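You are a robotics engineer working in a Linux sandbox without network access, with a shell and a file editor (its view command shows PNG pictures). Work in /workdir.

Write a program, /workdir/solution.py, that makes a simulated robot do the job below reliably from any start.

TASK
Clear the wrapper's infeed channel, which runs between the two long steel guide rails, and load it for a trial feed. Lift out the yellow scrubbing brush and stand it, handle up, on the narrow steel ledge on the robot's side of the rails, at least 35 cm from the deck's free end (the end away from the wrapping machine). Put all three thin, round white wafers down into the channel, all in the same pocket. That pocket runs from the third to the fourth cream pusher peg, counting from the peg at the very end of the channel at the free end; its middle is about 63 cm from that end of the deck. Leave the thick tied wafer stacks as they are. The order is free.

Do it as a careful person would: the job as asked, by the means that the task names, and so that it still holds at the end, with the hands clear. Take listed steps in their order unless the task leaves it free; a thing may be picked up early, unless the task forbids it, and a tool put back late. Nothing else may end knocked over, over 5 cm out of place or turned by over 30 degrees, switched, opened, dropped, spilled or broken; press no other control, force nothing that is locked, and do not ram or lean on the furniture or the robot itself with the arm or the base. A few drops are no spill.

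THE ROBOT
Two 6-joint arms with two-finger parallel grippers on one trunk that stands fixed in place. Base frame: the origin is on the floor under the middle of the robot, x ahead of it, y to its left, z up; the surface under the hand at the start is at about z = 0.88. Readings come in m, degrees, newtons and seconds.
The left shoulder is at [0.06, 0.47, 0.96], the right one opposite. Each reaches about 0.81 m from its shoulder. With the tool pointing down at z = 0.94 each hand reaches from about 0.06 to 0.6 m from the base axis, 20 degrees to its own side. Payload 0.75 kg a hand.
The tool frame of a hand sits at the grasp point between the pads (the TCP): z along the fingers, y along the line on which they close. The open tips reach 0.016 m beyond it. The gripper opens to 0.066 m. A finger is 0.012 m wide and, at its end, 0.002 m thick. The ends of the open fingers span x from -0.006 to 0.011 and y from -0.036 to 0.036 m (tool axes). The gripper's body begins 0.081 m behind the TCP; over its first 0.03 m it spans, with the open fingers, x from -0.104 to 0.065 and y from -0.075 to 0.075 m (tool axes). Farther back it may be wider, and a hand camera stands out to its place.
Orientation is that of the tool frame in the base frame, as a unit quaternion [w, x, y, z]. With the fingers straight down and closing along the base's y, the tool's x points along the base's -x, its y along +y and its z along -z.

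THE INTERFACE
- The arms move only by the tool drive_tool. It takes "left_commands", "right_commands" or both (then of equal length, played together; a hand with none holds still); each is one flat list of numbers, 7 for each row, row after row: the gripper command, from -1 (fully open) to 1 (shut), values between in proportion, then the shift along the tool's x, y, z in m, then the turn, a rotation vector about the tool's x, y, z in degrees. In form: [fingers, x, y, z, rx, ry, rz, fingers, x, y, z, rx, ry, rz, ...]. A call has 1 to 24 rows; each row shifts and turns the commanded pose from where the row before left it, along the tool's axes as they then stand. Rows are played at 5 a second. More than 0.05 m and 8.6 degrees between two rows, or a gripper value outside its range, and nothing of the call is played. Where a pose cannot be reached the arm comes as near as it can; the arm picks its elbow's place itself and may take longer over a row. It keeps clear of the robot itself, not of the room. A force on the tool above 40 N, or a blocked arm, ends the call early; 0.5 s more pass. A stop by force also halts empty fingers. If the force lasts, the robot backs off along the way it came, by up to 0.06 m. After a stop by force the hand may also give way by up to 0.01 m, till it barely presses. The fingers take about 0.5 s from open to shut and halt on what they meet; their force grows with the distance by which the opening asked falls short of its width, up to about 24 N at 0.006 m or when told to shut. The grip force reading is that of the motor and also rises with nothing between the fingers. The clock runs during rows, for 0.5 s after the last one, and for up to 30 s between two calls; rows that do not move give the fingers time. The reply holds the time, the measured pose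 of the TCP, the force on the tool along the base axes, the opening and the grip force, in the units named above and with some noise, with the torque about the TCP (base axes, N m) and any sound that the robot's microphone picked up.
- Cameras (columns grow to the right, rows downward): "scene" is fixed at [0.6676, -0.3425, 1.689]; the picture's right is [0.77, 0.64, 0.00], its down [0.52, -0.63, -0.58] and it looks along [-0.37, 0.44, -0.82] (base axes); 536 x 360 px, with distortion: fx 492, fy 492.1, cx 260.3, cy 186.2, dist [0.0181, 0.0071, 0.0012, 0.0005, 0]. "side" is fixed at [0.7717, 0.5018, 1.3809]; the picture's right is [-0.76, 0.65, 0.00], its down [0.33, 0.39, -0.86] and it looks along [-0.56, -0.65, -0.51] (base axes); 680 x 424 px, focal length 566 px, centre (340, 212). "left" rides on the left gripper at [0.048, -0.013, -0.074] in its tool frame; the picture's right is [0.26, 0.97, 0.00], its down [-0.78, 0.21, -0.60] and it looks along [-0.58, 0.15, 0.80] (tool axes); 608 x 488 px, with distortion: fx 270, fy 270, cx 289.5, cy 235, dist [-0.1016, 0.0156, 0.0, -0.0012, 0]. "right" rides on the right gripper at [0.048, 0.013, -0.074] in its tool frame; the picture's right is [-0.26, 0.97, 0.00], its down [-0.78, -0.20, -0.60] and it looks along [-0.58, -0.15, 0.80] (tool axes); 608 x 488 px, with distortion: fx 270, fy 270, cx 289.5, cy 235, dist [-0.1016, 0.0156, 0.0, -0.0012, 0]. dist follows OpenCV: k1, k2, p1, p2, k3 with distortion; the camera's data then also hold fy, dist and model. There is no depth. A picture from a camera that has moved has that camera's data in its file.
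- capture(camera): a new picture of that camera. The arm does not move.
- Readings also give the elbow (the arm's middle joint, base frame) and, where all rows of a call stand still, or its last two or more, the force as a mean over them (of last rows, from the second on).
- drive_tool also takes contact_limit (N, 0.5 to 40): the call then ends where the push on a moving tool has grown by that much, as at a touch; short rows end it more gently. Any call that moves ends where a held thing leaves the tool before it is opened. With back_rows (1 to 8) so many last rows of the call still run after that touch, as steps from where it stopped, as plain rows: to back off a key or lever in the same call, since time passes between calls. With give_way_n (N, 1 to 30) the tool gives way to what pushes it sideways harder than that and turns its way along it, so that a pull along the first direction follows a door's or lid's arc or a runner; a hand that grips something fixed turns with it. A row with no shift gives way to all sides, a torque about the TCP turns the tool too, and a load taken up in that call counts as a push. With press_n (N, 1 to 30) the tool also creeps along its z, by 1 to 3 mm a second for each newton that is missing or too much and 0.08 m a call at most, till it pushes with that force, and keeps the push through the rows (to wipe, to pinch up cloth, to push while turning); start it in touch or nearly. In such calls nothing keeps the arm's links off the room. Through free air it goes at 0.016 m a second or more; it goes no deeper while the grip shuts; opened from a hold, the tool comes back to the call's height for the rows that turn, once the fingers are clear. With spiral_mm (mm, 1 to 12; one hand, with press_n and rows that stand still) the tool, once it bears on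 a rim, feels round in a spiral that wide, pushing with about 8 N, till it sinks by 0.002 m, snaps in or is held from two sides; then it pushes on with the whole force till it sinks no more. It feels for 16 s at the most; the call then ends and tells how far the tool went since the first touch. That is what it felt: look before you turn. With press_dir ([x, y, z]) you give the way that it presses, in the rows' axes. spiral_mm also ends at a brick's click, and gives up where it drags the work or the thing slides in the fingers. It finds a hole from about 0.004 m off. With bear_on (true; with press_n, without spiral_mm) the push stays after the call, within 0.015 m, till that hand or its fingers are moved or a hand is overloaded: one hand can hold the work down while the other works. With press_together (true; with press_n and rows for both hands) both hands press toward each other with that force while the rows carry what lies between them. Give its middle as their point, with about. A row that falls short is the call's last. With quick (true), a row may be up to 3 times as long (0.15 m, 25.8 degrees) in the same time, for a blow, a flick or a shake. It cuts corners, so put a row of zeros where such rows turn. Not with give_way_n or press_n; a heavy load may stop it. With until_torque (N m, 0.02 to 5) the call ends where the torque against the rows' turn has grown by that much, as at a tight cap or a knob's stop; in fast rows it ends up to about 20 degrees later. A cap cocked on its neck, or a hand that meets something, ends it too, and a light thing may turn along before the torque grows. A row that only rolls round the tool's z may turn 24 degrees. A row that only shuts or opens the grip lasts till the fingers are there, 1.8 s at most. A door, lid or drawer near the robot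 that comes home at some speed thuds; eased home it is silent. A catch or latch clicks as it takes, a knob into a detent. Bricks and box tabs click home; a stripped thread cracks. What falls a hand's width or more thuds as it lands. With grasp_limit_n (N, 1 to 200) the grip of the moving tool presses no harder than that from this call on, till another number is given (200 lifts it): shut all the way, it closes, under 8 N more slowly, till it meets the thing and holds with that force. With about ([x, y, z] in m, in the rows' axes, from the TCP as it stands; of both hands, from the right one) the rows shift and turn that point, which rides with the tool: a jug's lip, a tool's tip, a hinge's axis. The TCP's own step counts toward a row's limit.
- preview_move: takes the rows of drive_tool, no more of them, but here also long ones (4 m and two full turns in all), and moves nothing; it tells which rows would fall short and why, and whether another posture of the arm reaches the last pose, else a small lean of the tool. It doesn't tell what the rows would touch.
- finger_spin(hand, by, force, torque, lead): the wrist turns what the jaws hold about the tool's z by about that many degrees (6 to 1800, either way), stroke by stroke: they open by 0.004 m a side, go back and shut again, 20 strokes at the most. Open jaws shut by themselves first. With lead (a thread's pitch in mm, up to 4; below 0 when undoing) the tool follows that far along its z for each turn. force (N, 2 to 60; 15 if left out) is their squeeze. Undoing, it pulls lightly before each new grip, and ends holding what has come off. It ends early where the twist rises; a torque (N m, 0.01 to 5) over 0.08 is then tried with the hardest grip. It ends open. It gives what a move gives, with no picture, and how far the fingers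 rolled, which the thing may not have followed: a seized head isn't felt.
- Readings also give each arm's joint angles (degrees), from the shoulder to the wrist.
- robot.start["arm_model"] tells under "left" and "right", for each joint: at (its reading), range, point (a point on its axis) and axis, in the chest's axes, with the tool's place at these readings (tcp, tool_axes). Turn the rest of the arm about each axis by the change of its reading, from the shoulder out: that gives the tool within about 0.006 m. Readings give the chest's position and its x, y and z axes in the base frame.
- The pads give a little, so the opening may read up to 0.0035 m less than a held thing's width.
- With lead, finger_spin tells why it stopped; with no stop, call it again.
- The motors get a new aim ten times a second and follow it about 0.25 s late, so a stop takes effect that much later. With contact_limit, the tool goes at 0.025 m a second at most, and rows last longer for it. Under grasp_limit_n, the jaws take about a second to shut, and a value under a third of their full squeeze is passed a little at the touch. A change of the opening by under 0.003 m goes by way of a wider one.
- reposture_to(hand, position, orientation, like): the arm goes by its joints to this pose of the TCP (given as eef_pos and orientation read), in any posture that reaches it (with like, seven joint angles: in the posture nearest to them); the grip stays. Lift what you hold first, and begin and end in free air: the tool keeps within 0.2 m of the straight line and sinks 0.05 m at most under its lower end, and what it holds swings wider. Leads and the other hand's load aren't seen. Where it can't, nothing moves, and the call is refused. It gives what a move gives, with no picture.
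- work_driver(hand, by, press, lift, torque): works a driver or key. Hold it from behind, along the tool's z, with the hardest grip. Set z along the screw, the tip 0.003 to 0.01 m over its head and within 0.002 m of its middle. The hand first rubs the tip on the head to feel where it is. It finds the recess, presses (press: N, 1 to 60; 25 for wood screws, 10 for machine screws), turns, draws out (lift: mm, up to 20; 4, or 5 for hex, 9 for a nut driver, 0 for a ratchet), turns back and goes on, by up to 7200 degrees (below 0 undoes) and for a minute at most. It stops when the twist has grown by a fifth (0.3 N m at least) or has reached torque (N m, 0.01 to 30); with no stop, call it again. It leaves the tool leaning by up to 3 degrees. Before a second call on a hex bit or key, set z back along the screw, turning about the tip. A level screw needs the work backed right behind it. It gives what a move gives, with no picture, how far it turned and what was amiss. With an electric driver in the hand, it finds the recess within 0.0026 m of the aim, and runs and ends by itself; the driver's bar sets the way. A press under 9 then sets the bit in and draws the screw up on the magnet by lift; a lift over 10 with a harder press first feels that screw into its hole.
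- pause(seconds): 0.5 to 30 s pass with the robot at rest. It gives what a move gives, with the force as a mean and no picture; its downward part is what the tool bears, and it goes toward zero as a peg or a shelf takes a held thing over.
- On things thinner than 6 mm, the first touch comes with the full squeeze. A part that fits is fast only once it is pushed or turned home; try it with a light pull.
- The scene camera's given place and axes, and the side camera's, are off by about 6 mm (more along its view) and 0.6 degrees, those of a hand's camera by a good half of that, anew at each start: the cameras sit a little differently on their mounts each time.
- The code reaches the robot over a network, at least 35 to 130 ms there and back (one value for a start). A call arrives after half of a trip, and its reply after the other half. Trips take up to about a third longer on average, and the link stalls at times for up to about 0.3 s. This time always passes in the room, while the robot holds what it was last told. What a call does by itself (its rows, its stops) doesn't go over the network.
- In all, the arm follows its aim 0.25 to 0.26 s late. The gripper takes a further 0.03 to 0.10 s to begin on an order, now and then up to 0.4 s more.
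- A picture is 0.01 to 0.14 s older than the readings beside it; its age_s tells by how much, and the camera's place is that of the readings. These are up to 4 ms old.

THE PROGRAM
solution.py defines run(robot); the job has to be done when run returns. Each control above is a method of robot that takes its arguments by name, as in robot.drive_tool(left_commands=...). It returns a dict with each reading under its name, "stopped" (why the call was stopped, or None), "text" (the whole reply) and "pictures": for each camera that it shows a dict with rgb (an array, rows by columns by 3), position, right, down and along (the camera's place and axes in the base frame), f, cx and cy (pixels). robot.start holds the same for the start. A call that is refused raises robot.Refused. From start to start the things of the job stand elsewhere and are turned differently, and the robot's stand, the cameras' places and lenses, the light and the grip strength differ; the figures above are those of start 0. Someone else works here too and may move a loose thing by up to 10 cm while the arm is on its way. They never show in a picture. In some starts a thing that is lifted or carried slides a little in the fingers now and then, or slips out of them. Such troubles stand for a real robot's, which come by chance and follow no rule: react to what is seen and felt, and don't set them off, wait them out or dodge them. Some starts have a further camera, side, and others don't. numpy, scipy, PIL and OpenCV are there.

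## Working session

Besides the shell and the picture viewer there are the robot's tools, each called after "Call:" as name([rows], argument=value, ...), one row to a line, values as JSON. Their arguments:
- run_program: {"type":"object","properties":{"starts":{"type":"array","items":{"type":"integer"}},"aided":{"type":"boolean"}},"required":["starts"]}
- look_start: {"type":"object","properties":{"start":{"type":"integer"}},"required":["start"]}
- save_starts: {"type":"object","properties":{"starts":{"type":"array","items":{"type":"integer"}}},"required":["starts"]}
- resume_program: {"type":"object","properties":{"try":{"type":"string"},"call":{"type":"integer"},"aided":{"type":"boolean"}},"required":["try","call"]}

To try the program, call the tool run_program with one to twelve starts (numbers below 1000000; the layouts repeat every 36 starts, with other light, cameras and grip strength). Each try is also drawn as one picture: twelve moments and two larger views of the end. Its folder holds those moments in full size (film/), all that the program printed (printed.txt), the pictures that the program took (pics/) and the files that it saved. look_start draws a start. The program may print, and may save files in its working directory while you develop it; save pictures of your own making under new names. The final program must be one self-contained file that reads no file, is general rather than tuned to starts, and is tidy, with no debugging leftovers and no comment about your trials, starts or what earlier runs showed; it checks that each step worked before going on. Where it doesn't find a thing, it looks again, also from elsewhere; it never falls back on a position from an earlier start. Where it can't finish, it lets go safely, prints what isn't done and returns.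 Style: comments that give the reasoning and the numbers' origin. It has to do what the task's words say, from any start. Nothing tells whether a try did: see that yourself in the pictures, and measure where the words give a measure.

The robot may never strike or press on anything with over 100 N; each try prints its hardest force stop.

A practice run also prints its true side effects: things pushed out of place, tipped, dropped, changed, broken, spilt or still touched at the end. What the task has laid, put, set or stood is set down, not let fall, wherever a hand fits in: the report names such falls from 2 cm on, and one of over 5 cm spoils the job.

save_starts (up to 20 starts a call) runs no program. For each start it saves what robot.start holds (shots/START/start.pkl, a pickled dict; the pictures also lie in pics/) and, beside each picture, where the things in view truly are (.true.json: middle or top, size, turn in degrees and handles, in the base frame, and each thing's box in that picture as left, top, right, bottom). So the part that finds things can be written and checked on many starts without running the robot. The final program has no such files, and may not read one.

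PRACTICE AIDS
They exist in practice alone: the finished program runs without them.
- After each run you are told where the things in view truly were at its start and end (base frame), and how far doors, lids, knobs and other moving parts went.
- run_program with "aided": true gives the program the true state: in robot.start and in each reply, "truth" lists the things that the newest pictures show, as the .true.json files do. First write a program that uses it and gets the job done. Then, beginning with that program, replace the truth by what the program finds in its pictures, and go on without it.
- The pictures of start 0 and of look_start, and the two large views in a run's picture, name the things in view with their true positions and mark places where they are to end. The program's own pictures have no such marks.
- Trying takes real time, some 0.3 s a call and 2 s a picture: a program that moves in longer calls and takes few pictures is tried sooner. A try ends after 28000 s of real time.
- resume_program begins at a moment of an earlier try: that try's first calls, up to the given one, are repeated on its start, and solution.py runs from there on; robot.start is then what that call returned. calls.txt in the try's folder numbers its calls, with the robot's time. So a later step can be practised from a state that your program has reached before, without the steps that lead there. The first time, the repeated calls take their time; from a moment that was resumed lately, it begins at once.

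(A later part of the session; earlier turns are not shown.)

Call:
run_program(starts=[173205,223606,264575,316227,360555,412310,435889,479583,538516,556776,608276,640312])

```text
start 173205: the program ran to its end; ended at 437 s after 262 calls; force stops 0; side effects: none; picture: runs/041_start173205/film.png
truly, at the start (base frame, m): scrubbing brush middle [0.65, 0.222, 0.922], turned 90.0 degrees; rear ledge top [0.455, 0.52, 0.88], turned 90.0 degrees; single sago wafer middle [0.425, 0.142, 0.882], turned -180.0 degrees; single sago wafer middle [0.471, -0.003, 0.882], turned 96.0 degrees; single sago wafer middle [0.485, -0.113, 0.882], turned -87.0 degrees; medium tied wafer stack middle [0.45, 0.9, 0.917], turned 90.0 degrees; long tied wafer stack middle [0.45, 1.05, 0.917], turned 90.0 degrees; chain pusher middle [0.65, -0.095, 0.882], slid to -0.0 (shut -0.104, open 0.004); long tied wafer stack middle [0.65, 0.817, 0.916], turned 90.0 degrees; chain pusher middle [0.65, 0.765, 0.882], slid to -0.0 (shut -0.104, open 0.004)
truly, at the end (base frame, m): scrubbing brush middle [0.457, 0.578, 0.922], turned 89.0 degrees; rear ledge top [0.455, 0.52, 0.88], turned 90.0 degrees; single sago wafer middle [0.653, 0.193, 0.882], turned 123.0 degrees; tail feed pocket top [0.65, 0.227, 0.88], turned 90.0 degrees; single sago wafer middle [0.653, 0.187, 0.887], turned 41.0 degrees; single sago wafer middle [0.653, 0.191, 0.891], turned -142.0 degrees
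truly, parts that move: chain pusher slides from -104 (shut) to 4 (open) mm: -0 at the start, -0 to -0 on the way, -0 at the end; chain carrier slides from -793 (shut) to 1320 (open) mm: 0 at the start, 0 to 0 on the way, 0 at the end; sliding guide rail slides from 0 (shut) to 30 (open) mm: 0 at the start, 0 to 0 on the way, 0 at the end; chain carrier slides from -675 (shut) to 1438 (open) mm: 0 at the start, 0 to 0 on the way, 0 at the end; chain carrier slides from -363 (shut) to 1749 (open) mm: 0 at the start, 0 to 0 on the way, 0 at the end; chain carrier slides from -244 (shut) to 1868 (open) mm: 0 at the start, 0 to 0 on the way, 0 at the end; chain carrier slides from -148 (shut) to 1965 (open) mm: 0 at the start, 0 to 0 on the way, 0 at the end; chain pusher slides from -95 (shut) to 13 (open) mm: -0 at the start, -0 to -0 on the way, -0 at the end
Done.

start 223606: the program ran to its end; ended at 456 s after 258 calls; force stops 0; side effects: none; picture: runs/041_start223606/film.png
truly, at the start (base frame, m): scrubbing brush middle [0.65, 0.222, 0.922], turned 90.0 degrees; rear ledge top [0.455, 0.52, 0.88], turned 90.0 degrees; single sago wafer middle [0.482, 0.109, 0.882], turned 76.0 degrees; single sago wafer middle [0.484, -0.006, 0.882], turned -22.0 degrees; single sago wafer middle [0.493, -0.117, 0.882], turned -161.0 degrees; chain pusher middle [0.65, 0.335, 0.882], slid to -0.0 (shut -0.104, open 0.004); chain pusher middle [0.65, 0.12, 0.882], slid to -0.0 (shut -0.104, open 0.004); chain pusher middle [0.65, -0.095, 0.882], slid to -0.0 (shut -0.104, open 0.004)
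truly, at the end (base frame, m): scrubbing brush middle [0.485, 0.493, 0.922], turned 89.0 degrees; rear ledge top [0.455, 0.52, 0.88], turned 90.0 degrees; single sago wafer middle [0.653, 0.191, 0.882], turned 20.0 degrees; tail feed pocket top [0.65, 0.227, 0.88], turned 90.0 degrees; single sago wafer middle [0.653, 0.188, 0.887], turned -74.0 degrees; single sago wafer middle [0.653, 0.189, 0.891], turned 147.0 degrees
truly, parts that move: chain pusher slides from -104 (shut) to 4 (open) mm: -0 at the start, -0 to -0 on the way, -0 at the end; sliding guide rail slides from 0 (shut) to 30 (open) mm: 0 at the start, 0 to 0 on the way, 0 at the end; chain pusher slides from -95 (shut) to 13 (open) mm: -0 at the start, -0 to -0 on the way, -0 at the end; tail clamp knob turns from 0 (shut) to 180 (open) degrees: 0 at the start, 0 to 0 on the way, 0 at the end; crumb drawer slides from 0 (shut) to 380 (open) mm: 0 at the start, 0 to 0 on the way, 0 at the end; chain carrier slides from -363 (shut) to 1749 (open) mm: 0 at the start, 0 to 0 on the way, 0 at the end; chain pusher slides from -4 (shut) to 104 (open) mm: -0 at the start, -0 to -0 on the way, -0 at the end; chain carrier slides from -793 (shut) to 1320 (open) mm: 0 at the start, 0 to 0 on the way, 0 at the end
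Done.

start 264575: the program ran to its end; ended at 407 s after 245 calls; force stops 0; side effects: none; picture: runs/041_start264575/film.png
truly, at the start (base frame, m): scrubbing brush middle [0.55, -0.078, 0.922], turned 90.0 degrees; rear ledge top [0.355, 0.22, 0.88], turned 90.0 degrees; single sago wafer middle [0.4, 0.178, 0.882], turned -168.0 degrees; tail feed pocket top [0.55, -0.073, 0.88], turned 90.0 degrees; single sago wafer middle [0.339, 0.035, 0.882], turned 175.0 degrees; single sago wafer middle [0.314, -0.184, 0.882], turned 35.0 degrees; chain pusher middle [0.55, -0.18, 0.882], slid to -0.0 (shut -0.104, open 0.004); chain pusher middle [0.55, 0.035, 0.882], slid to -0.0 (shut -0.104, open 0.004); chain pusher middle [0.55, 0.25, 0.882], slid to -0.0 (shut -0.104, open 0.004); fanned tied wafer stack middle [0.55, 0.304, 0.916], turned 90.0 degrees; chain pusher middle [0.55, -0.395, 0.882], slid to -0.0 (shut -0.104, open 0.004); chain carrier middle [0.545, 0.035, 0.794], slid to 0.0 (shut -0.675, open 1.438); chain carrier middle [0.545, 0.154, 0.794], slid to 0.0 (shut -0.793, open 1.32); chain carrier middle [0.546, -0.276, 0.794], slid to 0.0 (shut -0.363, open 1.749); chain pusher middle [0.55, 0.154, 0.782], slid to -0.0 (shut -0.004, open 0.104); chain carrier middle [0.546, -0.061, 0.794], slid to 0.0 (shut -0.578, open 1.534)
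truly, at the end (base frame, m): scrubbing brush middle [0.388, -0.246, 0.922], turned 89.0 degrees; rear ledge top [0.355, 0.22, 0.88], turned 90.0 degrees; single sago wafer middle [0.553, -0.035, 0.891], turned -89.0 degrees; tail feed pocket top [0.55, -0.073, 0.88], turned 90.0 degrees; single sago wafer middle [0.553, -0.035, 0.887], turned -103.0 degrees; single sago wafer middle [0.549, -0.038, 0.882], turned 119.0 degrees; medium tied wafer stack middle [0.35, 0.6, 0.917], turned 90.0 degrees; long tied wafer stack middle [0.55, 0.517, 0.916], turned 90.0 degrees; chain pusher middle [0.55, 0.465, 0.882], slid to -0.0 (shut -0.104, open 0.004); chain pusher middle [0.55, -0.395, 0.882], slid to -0.0 (shut -0.104, open 0.004); fanned tied wafer stack middle [0.55, 0.304, 0.916], turned 90.0 degrees; long tied wafer stack middle [0.35, 0.75, 0.917], turned 90.0 degrees; chain pusher middle [0.55, -0.608, 0.873], slid to -0.0 (shut -0.095, open 0.013)
truly, parts that move: chain pusher slides from -104 (shut) to 4 (open) mm: -0 at the start, -0 to -0 on the way, -0 at the end; chain carrier slides from -675 (shut) to 1438 (open) mm: 0 at the start, 0 to 0 on the way, 0 at the end; chain carrier slides from -793 (shut) to 1320 (open) mm: 0 at the start, 0 to 0 on the way, 0 at the end; chain carrier slides from -363 (shut) to 1749 (open) mm: 0 at the start, 0 to 0 on the way, 0 at the end; chain pusher slides from -4 (shut) to 104 (open) mm: -0 at the start, -0 to -0 on the way, -0 at the end; chain carrier slides from -578 (shut) to 1534 (open) mm: 0 at the start, 0 to 0 on the way, 0 at the end; chain pusher slides from -95 (shut) to 13 (open) mm: -0 at the start, -0 to -0 on the way, -0 at the end; sliding guide rail slides from 0 (shut) to 30 (open) mm: 0 at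 the start, 0 to 0 on the way, 0 at the end
Done.

start 316227: the program ran to its end; ended at 495 s after 292 calls; force stops 0; side effects: none; picture: runs/041_start316227/film.png
truly, at the start (base frame, m): scrubbing brush middle [0.65, 0.222, 0.922], turned 90.0 degrees; rear ledge top [0.455, 0.52, 0.88], turned 90.0 degrees; single sago wafer middle [0.48, 0.152, 0.882], turned -153.0 degrees; single sago wafer middle [0.498, 0.045, 0.882], turned -83.0 degrees; single sago wafer middle [0.497, -0.088, 0.882], turned -25.0 degrees
truly, at the end (base frame, m): scrubbing brush middle [0.485, 0.494, 0.922], turned 90.0 degrees; rear ledge top [0.455, 0.52, 0.88], turned 90.0 degrees; single sago wafer middle [0.652, 0.188, 0.882], turned 149.0 degrees; tail feed pocket top [0.65, 0.227, 0.88], turned 90.0 degrees; single sago wafer middle [0.653, 0.186, 0.887], turned -138.0 degrees; single sago wafer middle [0.653, 0.189, 0.891], turned -85.0 degrees
truly, parts that move: chain pusher slides from -104 (shut) to 4 (open) mm: -0 at the start, -0 to -0 on the way, -0 at the end; sliding guide rail slides from 0 (shut) to 30 (open) mm: 0 at the start, 0 to 0 on the way, 0 at the end; chain carrier slides from -578 (shut) to 1534 (open) mm: 0 at the start, 0 to 0 on the way, 0 at the end; chain carrier slides from -244 (shut) to 1868 (open) mm: 0 at the start, 0 to 0 on the way, 0 at the end; chain pusher slides from -95 (shut) to 13 (open) mm: -0 at the start, -0 to -0 on the way, -0 at the end; chain carrier slides from -31 (shut) to 2082 (open) mm: 0 at the start, 0 to 0 on the way, 0 at the end; tail clamp knob turns from 0 (shut) to 180 (open) degrees: 0 at the start, 0 to 0 on the way, 0 at the end; chain carrier slides from -675 (shut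) to 1438 (open) mm: 0 at the start, 0 to 0 on the way, 0 at the end
Done.

start 360555: the program ran to its end; ended at 436 s after 264 calls; force stops 0; side effects: none; picture: runs/041_start360555/film.png
truly, at the start (base frame, m): scrubbing brush middle [0.55, 0.122, 0.922], turned 90.0 degrees; rear ledge top [0.355, 0.42, 0.88], turned 90.0 degrees; single sago wafer middle [0.338, 0.096, 0.882], turned 168.0 degrees; tail feed pocket top [0.55, 0.127, 0.88], turned 90.0 degrees; single sago wafer middle [0.39, -0.028, 0.882], turned 30.0 degrees; single sago wafer middle [0.371, -0.211, 0.882], turned -150.0 degrees; chain pusher middle [0.55, 0.235, 0.882], slid to -0.0 (shut -0.104, open 0.004); chain pusher middle [0.55, -0.195, 0.882], slid to -0.0 (shut -0.104, open 0.004); chain pusher middle [0.55, 0.02, 0.882], slid to -0.0 (shut -0.104, open 0.004); chain carrier middle [0.546, -0.076, 0.794], slid to 0.0 (shut -0.363, open 1.749); chain carrier middle [0.545, 0.02, 0.794], slid to 0.0 (shut -0.46, open 1.653); chain pusher middle [0.55, 0.45, 0.882], slid to -0.0 (shut -0.104, open 0.004); chain carrier middle [0.545, 0.354, 0.794], slid to 0.0 (shut -0.793, open 1.32); fanned tied wafer stack middle [0.55, 0.504, 0.916], turned 90.0 degrees
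truly, at the end (base frame, m): scrubbing brush middle [0.387, 0.393, 0.922], turned 89.0 degrees; rear ledge top [0.355, 0.42, 0.88], turned 90.0 degrees; single sago wafer middle [0.547, 0.089, 0.882], turned 87.0 degrees; tail feed pocket top [0.55, 0.127, 0.88], turned 90.0 degrees; single sago wafer middle [0.549, 0.086, 0.887], turned -54.0 degrees; single sago wafer middle [0.547, 0.091, 0.891], turned 126.0 degrees; fanned tied wafer stack middle [0.55, 0.504, 0.916], turned 90.0 degrees; wafer crumb middle [0.452, 0.262, 0.926], turned 95.0 degrees; chain pusher middle [0.55, 0.45, 0.882], slid to -0.0 (shut -0.104, open 0.004); chain pusher middle [0.55, -0.408, 0.873], slid to -0.0 (shut -0.095, open 0.013); sliding guide rail middle [0.623, 0.488, 0.903], slid to 0.0 (shut 0.0, open 0.03); chain pusher middle [0.55, 0.665, 0.882], slid to -0.0 (shut -0.104, open 0.004); long tied wafer stack middle [0.55, 0.717, 0.916], turned 90.0 degrees
truly, parts that move: chain pusher slides from -104 (shut) to 4 (open) mm: -0 at the start, -0 to -0 on the way, -0 at the end; chain carrier slides from -363 (shut) to 1749 (open) mm: 0 at the start, 0 to 0 on the way, 0 at the end; chain carrier slides from -460 (shut) to 1653 (open) mm: 0 at the start, 0 to 0 on the way, 0 at the end; chain carrier slides from -793 (shut) to 1320 (open) mm: 0 at the start, 0 to 0 on the way, 0 at the end; sliding guide rail slides from 0 (shut) to 30 (open) mm: 0 at the start, 0 to 0 on the way, 0 at the end; chain carrier slides from -890 (shut) to 1223 (open) mm: 0 at the start, 0 to 0 on the way, 0 at the end; chain pusher slides from -95 (shut) to 13 (open) mm: -0 at the start, -0 to -0 on the way, -0 at the end; tail clamp knob turns from 0 (shut) to 180 (open) degrees: 0 at the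 start, 0 to 0 on the way, 0 at the end
Done.

start 412310: the program ran to its end; ended at 449 s after 265 calls; force stops 0; side effects: none; picture: runs/041_start412310/film.png
truly, at the start (base frame, m): scrubbing brush middle [0.55, -0.028, 0.922], turned 90.0 degrees; rear ledge top [0.355, 0.27, 0.88], turned 90.0 degrees; single sago wafer middle [0.392, -0.125, 0.882], turned 101.0 degrees; tail feed pocket top [0.55, -0.023, 0.88], turned 90.0 degrees; single sago wafer middle [0.31, -0.243, 0.882], turned -175.0 degrees; single sago wafer middle [0.381, -0.362, 0.882], turned -136.0 degrees; medium tied wafer stack middle [0.35, 0.65, 0.917], turned 90.0 degrees; long tied wafer stack middle [0.55, 0.567, 0.916], turned 90.0 degrees; long tied wafer stack middle [0.35, 0.8, 0.917], turned 90.0 degrees; chain pusher middle [0.55, 0.73, 0.882], slid to -0.0 (shut -0.104, open 0.004); chain pusher middle [0.55, 0.515, 0.882], slid to -0.0 (shut -0.104, open 0.004); short tied wafer stack middle [0.55, 0.83, 0.916], turned 90.0 degrees; chain pusher middle [0.55, -0.345, 0.882], slid to -0.0 (shut -0.104, open 0.004); chain pusher middle [0.55, -0.13, 0.882], slid to -0.0 (shut -0.104, open 0.004); fanned tied wafer stack middle [0.55, 0.354, 0.916], turned 90.0 degrees; long tied wafer stack middle [0.74, 0.57, 0.917], turned 98.0 degrees
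truly, at the end (base frame, m): scrubbing brush middle [0.387, 0.257, 0.922], turned 91.0 degrees; rear ledge top [0.355, 0.27, 0.88], turned 90.0 degrees; single sago wafer middle [0.547, 0.01, 0.882], turned -178.0 degrees; tail feed pocket top [0.55, -0.023, 0.88], turned 90.0 degrees; single sago wafer middle [0.547, 0.014, 0.887], turned -92.0 degrees; single sago wafer middle [0.547, 0.01, 0.891], turned -54.0 degrees; medium tied wafer stack middle [0.35, 0.65, 0.917], turned 90.0 degrees; long tied wafer stack middle [0.55, 0.567, 0.916], turned 90.0 degrees; fanned tied wafer stack middle [0.55, 0.354, 0.916], turned 90.0 degrees; chain pusher middle [0.55, 0.515, 0.882], slid to -0.0 (shut -0.104, open 0.004); chain pusher middle [0.55, -0.559, 0.873], slid to -0.0 (shut -0.095, open 0.013); chain pusher middle [0.55, -0.345, 0.882], slid to -0.0 (shut -0.104, open 0.004); chain pusher middle [0.55, 0.3, 0.882], slid to -0.0 (shut -0.104, open 0.004); sliding guide rail middle [0.623, 0.337, 0.903], slid to 0.0 (shut 0.0, open 0.03)
truly, parts that move: chain pusher slides from -104 (shut) to 4 (open) mm: -0 at the start, -0 to -0 on the way, -0 at the end; sliding guide rail slides from 0 (shut) to 30 (open) mm: 0 at the start, 0 to 0 on the way, 0 at the end; chain pusher slides from -95 (shut) to 13 (open) mm: -0 at the start, -0 to -0 on the way, -0 at the end; tail clamp knob turns from 0 (shut) to 180 (open) degrees: 0 at the start, 0 to 0 on the way, 0 at the end; crumb drawer slides from 0 (shut) to 380 (open) mm: 0 at the start, 0 to 0 on the way, 0 at the end; chain carrier slides from -460 (shut) to 1653 (open) mm: 0 at the start, 0 to 0 on the way, 0 at the end; chain carrier slides from -793 (shut) to 1320 (open) mm: 0 at the start, 0 to 0 on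 the way, 0 at the end
Setback: a wafer is not where it was
Done.

start 435889: the program ran to its end; ended at 421 s after 256 calls; force stops 0; side effects: none; picture: runs/041_start435889/film.png
truly, at the start (base frame, m): scrubbing brush middle [0.6, 0.072, 0.922], turned 90.0 degrees; rear ledge top [0.405, 0.37, 0.88], turned 90.0 degrees; single sago wafer middle [0.397, 0.223, 0.882], turned -77.0 degrees; tail feed pocket top [0.6, 0.077, 0.88], turned 90.0 degrees; single sago wafer middle [0.407, 0.009, 0.882], turned -118.0 degrees; single sago wafer middle [0.364, -0.153, 0.882], turned 24.0 degrees; chain pusher middle [0.6, 0.185, 0.882], slid to -0.0 (shut -0.104, open 0.004); chain pusher middle [0.6, -0.03, 0.882], slid to -0.0 (shut -0.104, open 0.004); chain pusher middle [0.6, -0.245, 0.882], slid to -0.0 (shut -0.104, open 0.004); chain carrier middle [0.595, 0.185, 0.794], slid to 0.0 (shut -0.675, open 1.438); chain pusher middle [0.6, 0.4, 0.882], slid to -0.0 (shut -0.104, open 0.004); chain carrier middle [0.595, 0.089, 0.794], slid to 0.0 (shut -0.578, open 1.534); fanned tied wafer stack middle [0.6, 0.454, 0.916], turned 90.0 degrees
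truly, at the end (base frame, m): scrubbing brush middle [0.435, 0.369, 0.922], turned 89.0 degrees; rear ledge top [0.405, 0.37, 0.88], turned 90.0 degrees; single sago wafer middle [0.598, 0.032, 0.882], turned -154.0 degrees; tail feed pocket top [0.6, 0.077, 0.88], turned 90.0 degrees; single sago wafer middle [0.603, 0.021, 0.887], turned 165.0 degrees; single sago wafer middle [0.601, 0.028, 0.891], turned -53.0 degrees; fanned tied wafer stack middle [0.6, 0.454, 0.916], turned 90.0 degrees; medium tied wafer stack middle [0.4, 0.75, 0.917], turned 90.0 degrees; wafer crumb middle [0.502, 0.212, 0.926], turned 95.0 degrees; chain pusher middle [0.6, 0.4, 0.882], slid to -0.0 (shut -0.104, open 0.004); chain pusher middle [0.6, -0.458, 0.873], slid to -0.0 (shut -0.095, open 0.013); long tied wafer stack middle [0.6, 0.667, 0.916], turned 90.0 degrees
truly, parts that move: chain pusher slides from -104 (shut) to 4 (open) mm: -0 at the start, -0 to -0 on the way, -0 at the end; chain carrier slides from -675 (shut) to 1438 (open) mm: 0 at the start, 0 to 0 on the way, 0 at the end; chain carrier slides from -578 (shut) to 1534 (open) mm: 0 at the start, 0 to 0 on the way, 0 at the end; chain pusher slides from -95 (shut) to 13 (open) mm: -0 at the start, -0 to -0 on the way, -0 at the end; sliding guide rail slides from 0 (shut) to 30 (open) mm: 0 at the start, 0 to 0 on the way, 0 at the end; chain carrier slides from -244 (shut) to 1868 (open) mm: 0 at the start, 0 to 0 on the way, 0 at the end; tail clamp knob turns from 0 (shut) to 180 (open) degrees: 0 at the start, 0 to 0 on the way, 0 at the end; chain carrier slides from -363 (shut) to 1749 (open) mm: 0 at the start, 0 to 0 on the way, 0 at the end
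Done.

start 479583: the program ran to its end; ended at 444 s after 255 calls; force stops 0; side effects: none; picture: runs/041_start479583/film.png
truly, at the start (base frame, m): scrubbing brush middle [0.55, 0.022, 0.922], turned 90.0 degrees; rear ledge top [0.355, 0.32, 0.88], turned 90.0 degrees; single sago wafer middle [0.352, 0.098, 0.882], turned 18.0 degrees; tail feed pocket top [0.55, 0.027, 0.88], turned 90.0 degrees; single sago wafer middle [0.386, -0.034, 0.882], turned 128.0 degrees; single sago wafer middle [0.359, -0.275, 0.882], turned 83.0 degrees; chain pusher middle [0.55, -0.08, 0.882], slid to -0.0 (shut -0.104, open 0.004); chain pusher middle [0.55, 0.135, 0.882], slid to -0.0 (shut -0.104, open 0.004); chain pusher middle [0.55, -0.295, 0.882], slid to -0.0 (shut -0.104, open 0.004); chain carrier middle [0.546, -0.08, 0.794], slid to 0.0 (shut -0.46, open 1.653); chain carrier middle [0.546, -0.177, 0.794], slid to 0.0 (shut -0.363, open 1.749); chain pusher middle [0.55, -0.177, 0.782], slid to -0.0 (shut -0.004, open 0.104)
truly, at the end (base frame, m): scrubbing brush middle [0.381, 0.298, 0.922], turned 88.0 degrees; rear ledge top [0.355, 0.32, 0.88], turned 90.0 degrees; single sago wafer middle [0.547, -0.009, 0.882], turned -59.0 degrees; tail feed pocket top [0.55, 0.027, 0.88], turned 90.0 degrees; single sago wafer middle [0.547, -0.006, 0.887], turned 49.0 degrees; single sago wafer middle [0.547, -0.006, 0.891], turned 4.0 degrees; fanned tied wafer stack middle [0.55, 0.404, 0.916], turned 90.0 degrees; medium tied wafer stack middle [0.35, 0.7, 0.917], turned 90.0 degrees; long tied wafer stack middle [0.55, 0.617, 0.916], turned 90.0 degrees; chain pusher middle [0.55, 0.565, 0.882], slid to -0.0 (shut -0.104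, open 0.004); chain pusher middle [0.55, -0.509, 0.873], slid to -0.0 (shut -0.095, open 0.013); chain pusher middle [0.55, 0.35, 0.882], slid to -0.0 (shut -0.104, open 0.004); sliding guide rail middle [0.623, 0.387, 0.903], slid to 0.0 (shut 0.0, open 0.03); chain pusher middle [0.55, -0.295, 0.882], slid to -0.0 (shut -0.104, open 0.004)
truly, parts that move: chain pusher slides from -104 (shut) to 4 (open) mm: -0 at the start, -0 to -0 on the way, -0 at the end; chain carrier slides from -460 (shut) to 1653 (open) mm: 0 at the start, 0 to 0 on the way, 0 at the end; chain carrier slides from -363 (shut) to 1749 (open) mm: 0 at the start, 0 to 0 on the way, 0 at the end; chain pusher slides from -4 (shut) to 104 (open) mm: -0 at the start, -0 to -0 on the way, -0 at the end; sliding guide rail slides from 0 (shut) to 30 (open) mm: 0 at the start, 0 to 0 on the way, 0 at the end; chain pusher slides from -95 (shut) to 13 (open) mm: -0 at the start, -0 to -0 on the way, -0 at the end; chain carrier slides from -890 (shut) to 1223 (open) mm: 0 at the start, 0 to 0 on the way, 0 at the end; tail clamp knob turns from 0 (shut) to 180 (open) degrees: 0 at the start, 0 to 0 on the way, 0 at the end
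Done.

start 538516: the program ran to its end; ended at 428 s after 264 calls; force stops 0; side effects: none; picture: runs/041_start538516/film.png
truly, at the start (base frame, m): scrubbing brush middle [0.55, 0.122, 0.922], turned 90.0 degrees; rear ledge top [0.355, 0.42, 0.88], turned 90.0 degrees; single sago wafer middle [0.384, 0.196, 0.882], turned 29.0 degrees; tail feed pocket top [0.55, 0.127, 0.88], turned 90.0 degrees; single sago wafer middle [0.38, 0.074, 0.882], turned -47.0 degrees; single sago wafer middle [0.311, -0.171, 0.882], turned 74.0 degrees; chain pusher middle [0.55, 0.235, 0.882], slid to -0.0 (shut -0.104, open 0.004); chain pusher middle [0.55, 0.02, 0.882], slid to -0.0 (shut -0.104, open 0.004); chain pusher middle [0.55, -0.195, 0.882], slid to -0.0 (shut -0.104, open 0.004); chain pusher middle [0.55, 0.45, 0.882], slid to -0.0 (shut -0.104, open 0.004)
truly, at the end (base frame, m): scrubbing brush middle [0.388, 0.394, 0.922], turned 90.0 degrees; rear ledge top [0.355, 0.42, 0.88], turned 90.0 degrees; single sago wafer middle [0.548, 0.089, 0.882], turned -53.0 degrees; tail feed pocket top [0.55, 0.127, 0.88], turned 90.0 degrees; single sago wafer middle [0.548, 0.087, 0.891], turned -126.0 degrees; single sago wafer middle [0.548, 0.087, 0.887], turned -6.0 degrees; fanned tied wafer stack middle [0.55, 0.504, 0.916], turned 90.0 degrees; wafer crumb middle [0.452, 0.262, 0.926], turned 95.0 degrees; chain pusher middle [0.55, 0.45, 0.882], slid to -0.0 (shut -0.104, open 0.004); chain pusher middle [0.55, -0.409, 0.873], slid to -0.0 (shut -0.095, open 0.013); sliding guide rail middle [0.623, 0.487, 0.903], slid to 0.0 (shut 0.0, open 0.03); long tied wafer stack middle [0.55, 0.717, 0.916], turned 90.0 degrees
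truly, parts that move: chain pusher slides from -104 (shut) to 4 (open) mm: -0 at the start, -0 to -0 on the way, -0 at the end; sliding guide rail slides from 0 (shut) to 30 (open) mm: 0 at the start, 0 to 0 on the way, 0 at the end; chain pusher slides from -95 (shut) to 13 (open) mm: -0 at the start, -0 to -0 on the way, -0 at the end; tail clamp knob turns from 0 (shut) to 180 (open) degrees: 0 at the start, 0 to 0 on the way, 0 at the end; chain carrier slides from -675 (shut) to 1438 (open) mm: 0 at the start, 0 to 0 on the way, 0 at the end; chain carrier slides from -793 (shut) to 1320 (open) mm: 0 at the start, 0 to 0 on the way, 0 at the end; chain carrier slides from -363 (shut) to 1749 (open) mm: 0 at the start, 0 to 0 on the way, 0 at the end; chain pusher slides from -4 (shut) to 104 (open) mm: -0 at the start, -0 to -0 on the way, -0 at the end
Setback: a wafer is not where it was
Done.

start 556776: the program ran to its end; ended at 512 s after 315 calls; force stops 0; side effects: none; picture: runs/041_start556776/film.png
truly, at the start (base frame, m): scrubbing brush middle [0.55, 0.022, 0.922], turned 90.0 degrees; rear ledge top [0.355, 0.32, 0.88], turned 90.0 degrees; single sago wafer middle [0.395, 0.118, 0.882], turned -166.0 degrees; tail feed pocket top [0.55, 0.027, 0.88], turned 90.0 degrees; single sago wafer middle [0.355, -0.089, 0.882], turned 59.0 degrees; single sago wafer middle [0.303, -0.206, 0.882], turned -84.0 degrees; chain pusher middle [0.55, 0.135, 0.882], slid to -0.0 (shut -0.104, open 0.004); chain pusher middle [0.55, -0.08, 0.882], slid to -0.0 (shut -0.104, open 0.004); chain pusher middle [0.55, -0.295, 0.882], slid to -0.0 (shut -0.104, open 0.004); chain pusher middle [0.55, 0.35, 0.882], slid to -0.0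 (shut -0.104, open 0.004); chain carrier middle [0.546, -0.08, 0.794], slid to 0.0 (shut -0.46, open 1.653); chain carrier middle [0.546, -0.177, 0.794], slid to 0.0 (shut -0.363, open 1.749); chain carrier middle [0.546, 0.038, 0.794], slid to 0.0 (shut -0.578, open 1.534); fanned tied wafer stack middle [0.55, 0.404, 0.916], turned 90.0 degrees; chain pusher middle [0.55, 0.038, 0.782], slid to -0.0 (shut -0.004, open 0.104)
truly, at the end (base frame, m): scrubbing brush middle [0.388, 0.295, 0.922], turned 89.0 degrees; rear ledge top [0.355, 0.32, 0.88], turned 90.0 degrees; single sago wafer middle [0.553, -0.016, 0.887], turned 118.0 degrees; tail feed pocket top [0.55, 0.027, 0.88], turned 90.0 degrees; single sago wafer middle [0.549, -0.015, 0.882], turned -23.0 degrees; single sago wafer middle [0.549, -0.012, 0.891], turned -163.0 degrees; fanned tied wafer stack middle [0.55, 0.404, 0.916], turned 90.0 degrees; medium tied wafer stack middle [0.35, 0.7, 0.917], turned 90.0 degrees; long tied wafer stack middle [0.55, 0.617, 0.916], turned 90.0 degrees; chain pusher middle [0.55, -0.509, 0.873], slid to -0.0 (shut -0.095, open 0.013); chain pusher middle [0.55, 0.35, 0.882], slid to -0.0 (shut -0.104, open 0.004); sliding guide rail middle [0.623, 0.387, 0.903], slid to 0.0 (shut 0.0, open 0.03); chain pusher middle [0.55, -0.295, 0.882], slid to -0.0 (shut -0.104, open 0.004); wafer crumb middle [0.452, 0.162, 0.926], turned 95.0 degrees
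truly, parts that move: chain pusher slides from -104 (shut) to 4 (open) mm: -0 at the start, -0 to -0 on the way, -0 at the end; chain carrier slides from -460 (shut) to 1653 (open) mm: 0 at the start, 0 to 0 on the way, 0 at the end; chain carrier slides from -363 (shut) to 1749 (open) mm: 0 at the start, 0 to 0 on the way, 0 at the end; chain carrier slides from -578 (shut) to 1534 (open) mm: 0 at the start, 0 to 0 on the way, 0 at the end; chain pusher slides from -4 (shut) to 104 (open) mm: -0 at the start, -0 to -0 on the way, -0 at the end; sliding guide rail slides from 0 (shut) to 30 (open) mm: 0 at the start, 0 to 0 on the way, 0 at the end; chain pusher slides from -95 (shut) to 13 (open) mm: -0 at the start, -0 to -0 on the way, -0 at the end; tail clamp knob turns from 0 (shut) to 180 (open) degrees: 0 at the start, 0 to 0 on the way, 0 at the end
Setback: a wafer is not where it was
Done.

start 608276: the program ran to its end; ended at 451 s after 287 calls; force stops 0; side effects: none; picture: runs/041_start608276/film.png
truly, at the start (base frame, m): scrubbing brush middle [0.6, -0.078, 0.922], turned 90.0 degrees; rear ledge top [0.405, 0.22, 0.88], turned 90.0 degrees; single sago wafer middle [0.378, 0.194, 0.882], turned 134.0 degrees; tail feed pocket top [0.6, -0.073, 0.88], turned 90.0 degrees; single sago wafer middle [0.422, 0.064, 0.882], turned -99.0 degrees; single sago wafer middle [0.362, -0.103, 0.882], turned 107.0 degrees; chain pusher middle [0.6, -0.18, 0.882], slid to -0.0 (shut -0.104, open 0.004); chain pusher middle [0.6, 0.035, 0.882], slid to -0.0 (shut -0.104, open 0.004); chain pusher middle [0.6, -0.395, 0.882], slid to -0.0 (shut -0.104, open 0.004); chain pusher middle [0.6, 0.25, 0.882], slid to -0.0 (shut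 -0.104, open 0.004); fanned tied wafer stack middle [0.6, 0.304, 0.916], turned 90.0 degrees; chain carrier middle [0.596, -0.277, 0.794], slid to 0.0 (shut -0.363, open 1.749); chain pusher middle [0.6, -0.062, 0.782], slid to -0.0 (shut -0.004, open 0.104)
truly, at the end (base frame, m): scrubbing brush middle [0.438, -0.245, 0.922], turned 90.0 degrees; rear ledge top [0.405, 0.22, 0.88], turned 90.0 degrees; single sago wafer middle [0.6, -0.034, 0.891], turned -144.0 degrees; tail feed pocket top [0.6, -0.073, 0.88], turned 90.0 degrees; single sago wafer middle [0.602, -0.026, 0.887], turned -19.0 degrees; single sago wafer middle [0.602, -0.037, 0.882], turned -174.0 degrees; medium tied wafer stack middle [0.4, 0.6, 0.917], turned 90.0 degrees; long tied wafer stack middle [0.6, 0.517, 0.916], turned 90.0 degrees; long tied wafer stack middle [0.4, 0.75, 0.917], turned 90.0 degrees; chain pusher middle [0.6, 0.465, 0.882], slid to -0.0 (shut -0.104, open 0.004); chain pusher middle [0.6, -0.395, 0.882], slid to -0.0 (shut -0.104, open 0.004); fanned tied wafer stack middle [0.6, 0.304, 0.916], turned 90.0 degrees
truly, parts that move: chain pusher slides from -104 (shut) to 4 (open) mm: -0 at the start, -0 to -0 on the way, -0 at the end; chain carrier slides from -363 (shut) to 1749 (open) mm: 0 at the start, 0 to 0 on the way, 0 at the end; chain pusher slides from -4 (shut) to 104 (open) mm: -0 at the start, -0 to -0 on the way, -0 at the end; sliding guide rail slides from 0 (shut) to 30 (open) mm: 0 at the start, 0 to 0 on the way, -0 at the end; chain carrier slides from -890 (shut) to 1223 (open) mm: 0 at the start, 0 to 0 on the way, 0 at the end; chain carrier slides from -675 (shut) to 1438 (open) mm: 0 at the start, 0 to 0 on the way, 0 at the end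; chain pusher slides from -95 (shut) to 13 (open) mm: -0 at the start, -0 to -0 on the way, -0 at the end; chain carrier slides from -148 (shut) to 1965 (open) mm: 0 at the start, 0 to 0 on the way, 0 at the end
Done.

start 640312: the program ran to its end; ended at 422 s after 255 calls; force stops 0; side effects: none; picture: runs/041_start640312/film.png
truly, at the start (base frame, m): scrubbing brush middle [0.55, -0.078, 0.922], turned 90.0 degrees; rear ledge top [0.355, 0.22, 0.88], turned 90.0 degrees; single sago wafer middle [0.313, 0.142, 0.882], turned 174.0 degrees; tail feed pocket top [0.55, -0.073, 0.88], turned 90.0 degrees; single sago wafer middle [0.354, 0.029, 0.882], turned 148.0 degrees; single sago wafer middle [0.374, -0.188, 0.882], turned -8.0 degrees; chain pusher middle [0.55, -0.18, 0.882], slid to -0.0 (shut -0.104, open 0.004); chain pusher middle [0.55, 0.035, 0.882], slid to -0.0 (shut -0.104, open 0.004); chain pusher middle [0.55, 0.25, 0.882], slid to -0.0 (shut -0.104, open 0.004); chain pusher middle [0.55, -0.395, 0.882], slid to -0.0 (shut -0.104, open 0.004); fanned tied wafer stack middle [0.55, 0.304, 0.916], turned 90.0 degrees
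truly, at the end (base frame, m): scrubbing brush middle [0.389, -0.248, 0.922], turned 89.0 degrees; rear ledge top [0.355, 0.22, 0.88], turned 90.0 degrees; single sago wafer middle [0.548, -0.036, 0.891], turned -105.0 degrees; tail feed pocket top [0.55, -0.073, 0.88], turned 90.0 degrees; single sago wafer middle [0.55, -0.037, 0.887], turned -129.0 degrees; single sago wafer middle [0.548, -0.038, 0.882], turned 71.0 degrees; medium tied wafer stack middle [0.35, 0.6, 0.917], turned 90.0 degrees; long tied wafer stack middle [0.55, 0.517, 0.916], turned 90.0 degrees; chain pusher middle [0.55, 0.465, 0.882], slid to -0.0 (shut -0.104, open 0.004); fanned tied wafer stack middle [0.55, 0.304, 0.916], turned 90.0 degrees; chain pusher middle [0.55, -0.395, 0.882], slid to -0.0 (shut -0.104, open 0.004); long tied wafer stack middle [0.35, 0.75, 0.917], turned 90.0 degrees; chain pusher middle [0.55, -0.609, 0.873], slid to -0.0 (shut -0.095, open 0.013)
truly, parts that move: chain pusher slides from -104 (shut) to 4 (open) mm: -0 at the start, -0 to -0 on the way, -0 at the end; chain pusher slides from -95 (shut) to 13 (open) mm: -0 at the start, -0 to -0 on the way, -0 at the end; sliding guide rail slides from 0 (shut) to 30 (open) mm: 0 at the start, 0 to 0 on the way, 0 at the end; tail clamp knob turns from 0 (shut) to 180 (open) degrees: 0 at the start, 0 to 0 on the way, 0 at the end; chain carrier slides from -244 (shut) to 1868 (open) mm: 0 at the start, 0 to 0 on the way, 0 at the end; chain carrier slides from -148 (shut) to 1965 (open) mm: 0 at the start, 0 to 0 on the way, 0 at the end; chain carrier slides from -363 (shut) to 1749 (open) mm: 0 at the start, 0 to 0 on the way, 0 at the end; chain carrier slides from -31 (shut) to 2082 (open) mm: 0 at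 the start, 0 to 0 on the way, 0 at the end
Done.
```

View /workdir/runs/041_start173205/film.png

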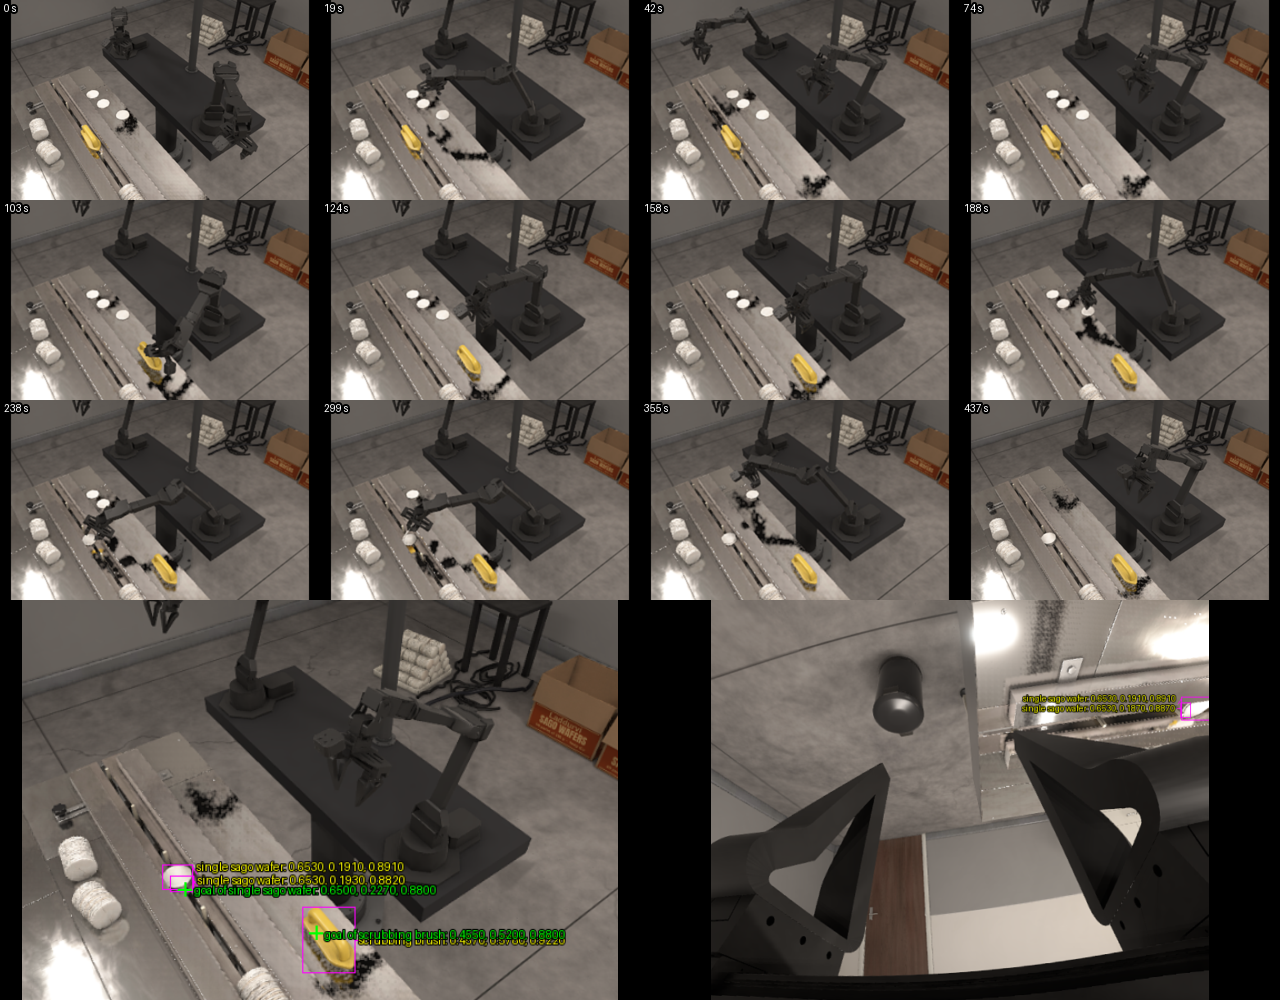

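View /workdir/runs/041_start640312/film.png

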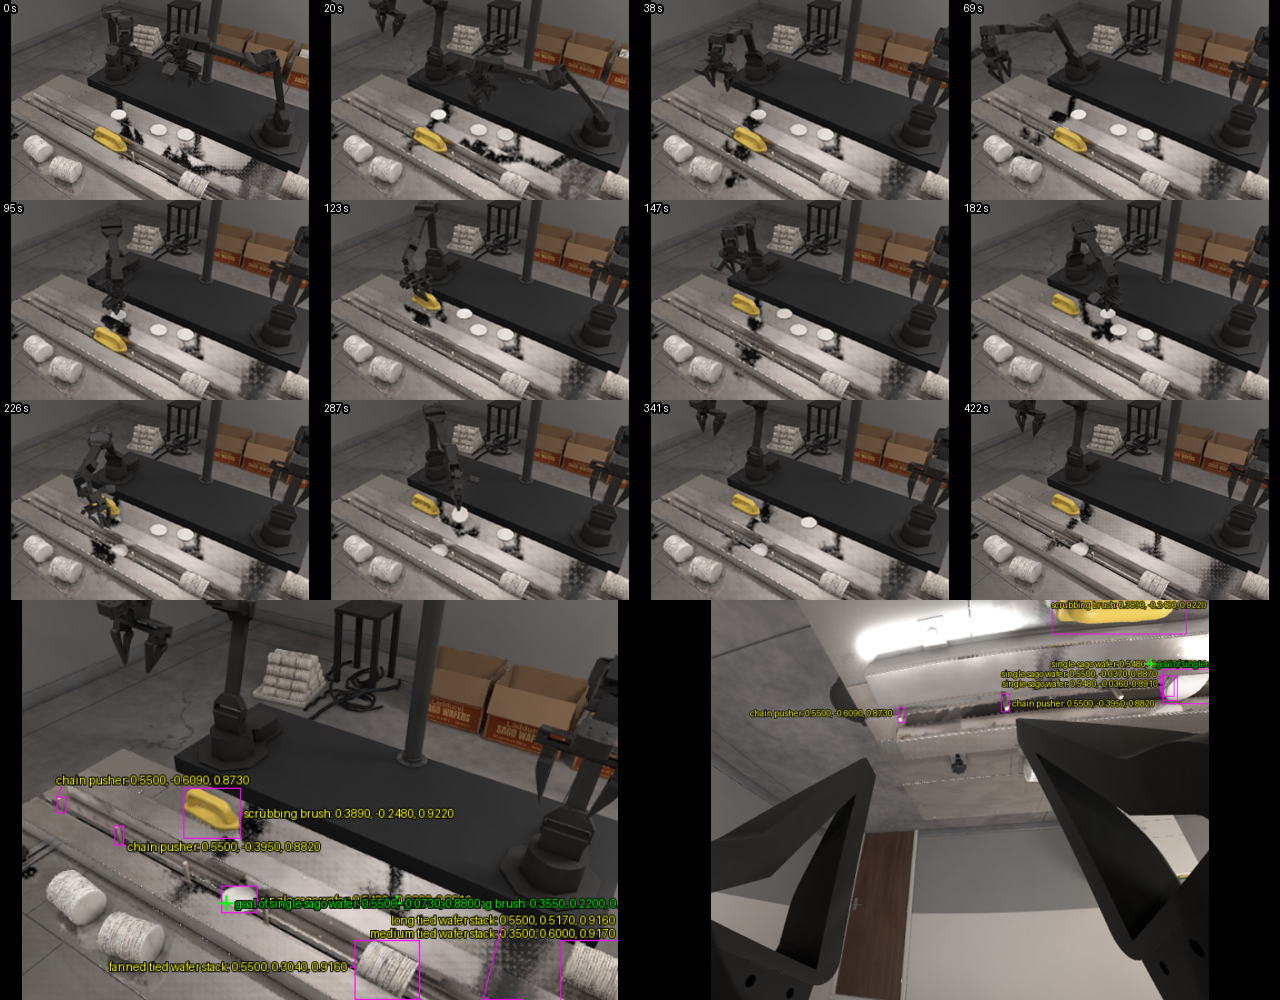

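```bash
cd /workdir; cmp solution.py solution_v6.py && echo "solution.py = clean v6"; cat src/p[1-9].py | cmp - solution.py && echo "= src"; awk 'length>120' solution.py | wc -l; grep -nE "pickle|open\(|truth|dev only|INJECT" solution.py; grep -niE "#.*(trial|start [0-9]|earlier run|practice)" solution.py; cat runs/041_*/printed.txt | sort | uniq -c
```

```text
solution.py = clean v6
= src
0
     12 Done.
      3 Setback: a wafer is not where it was
```

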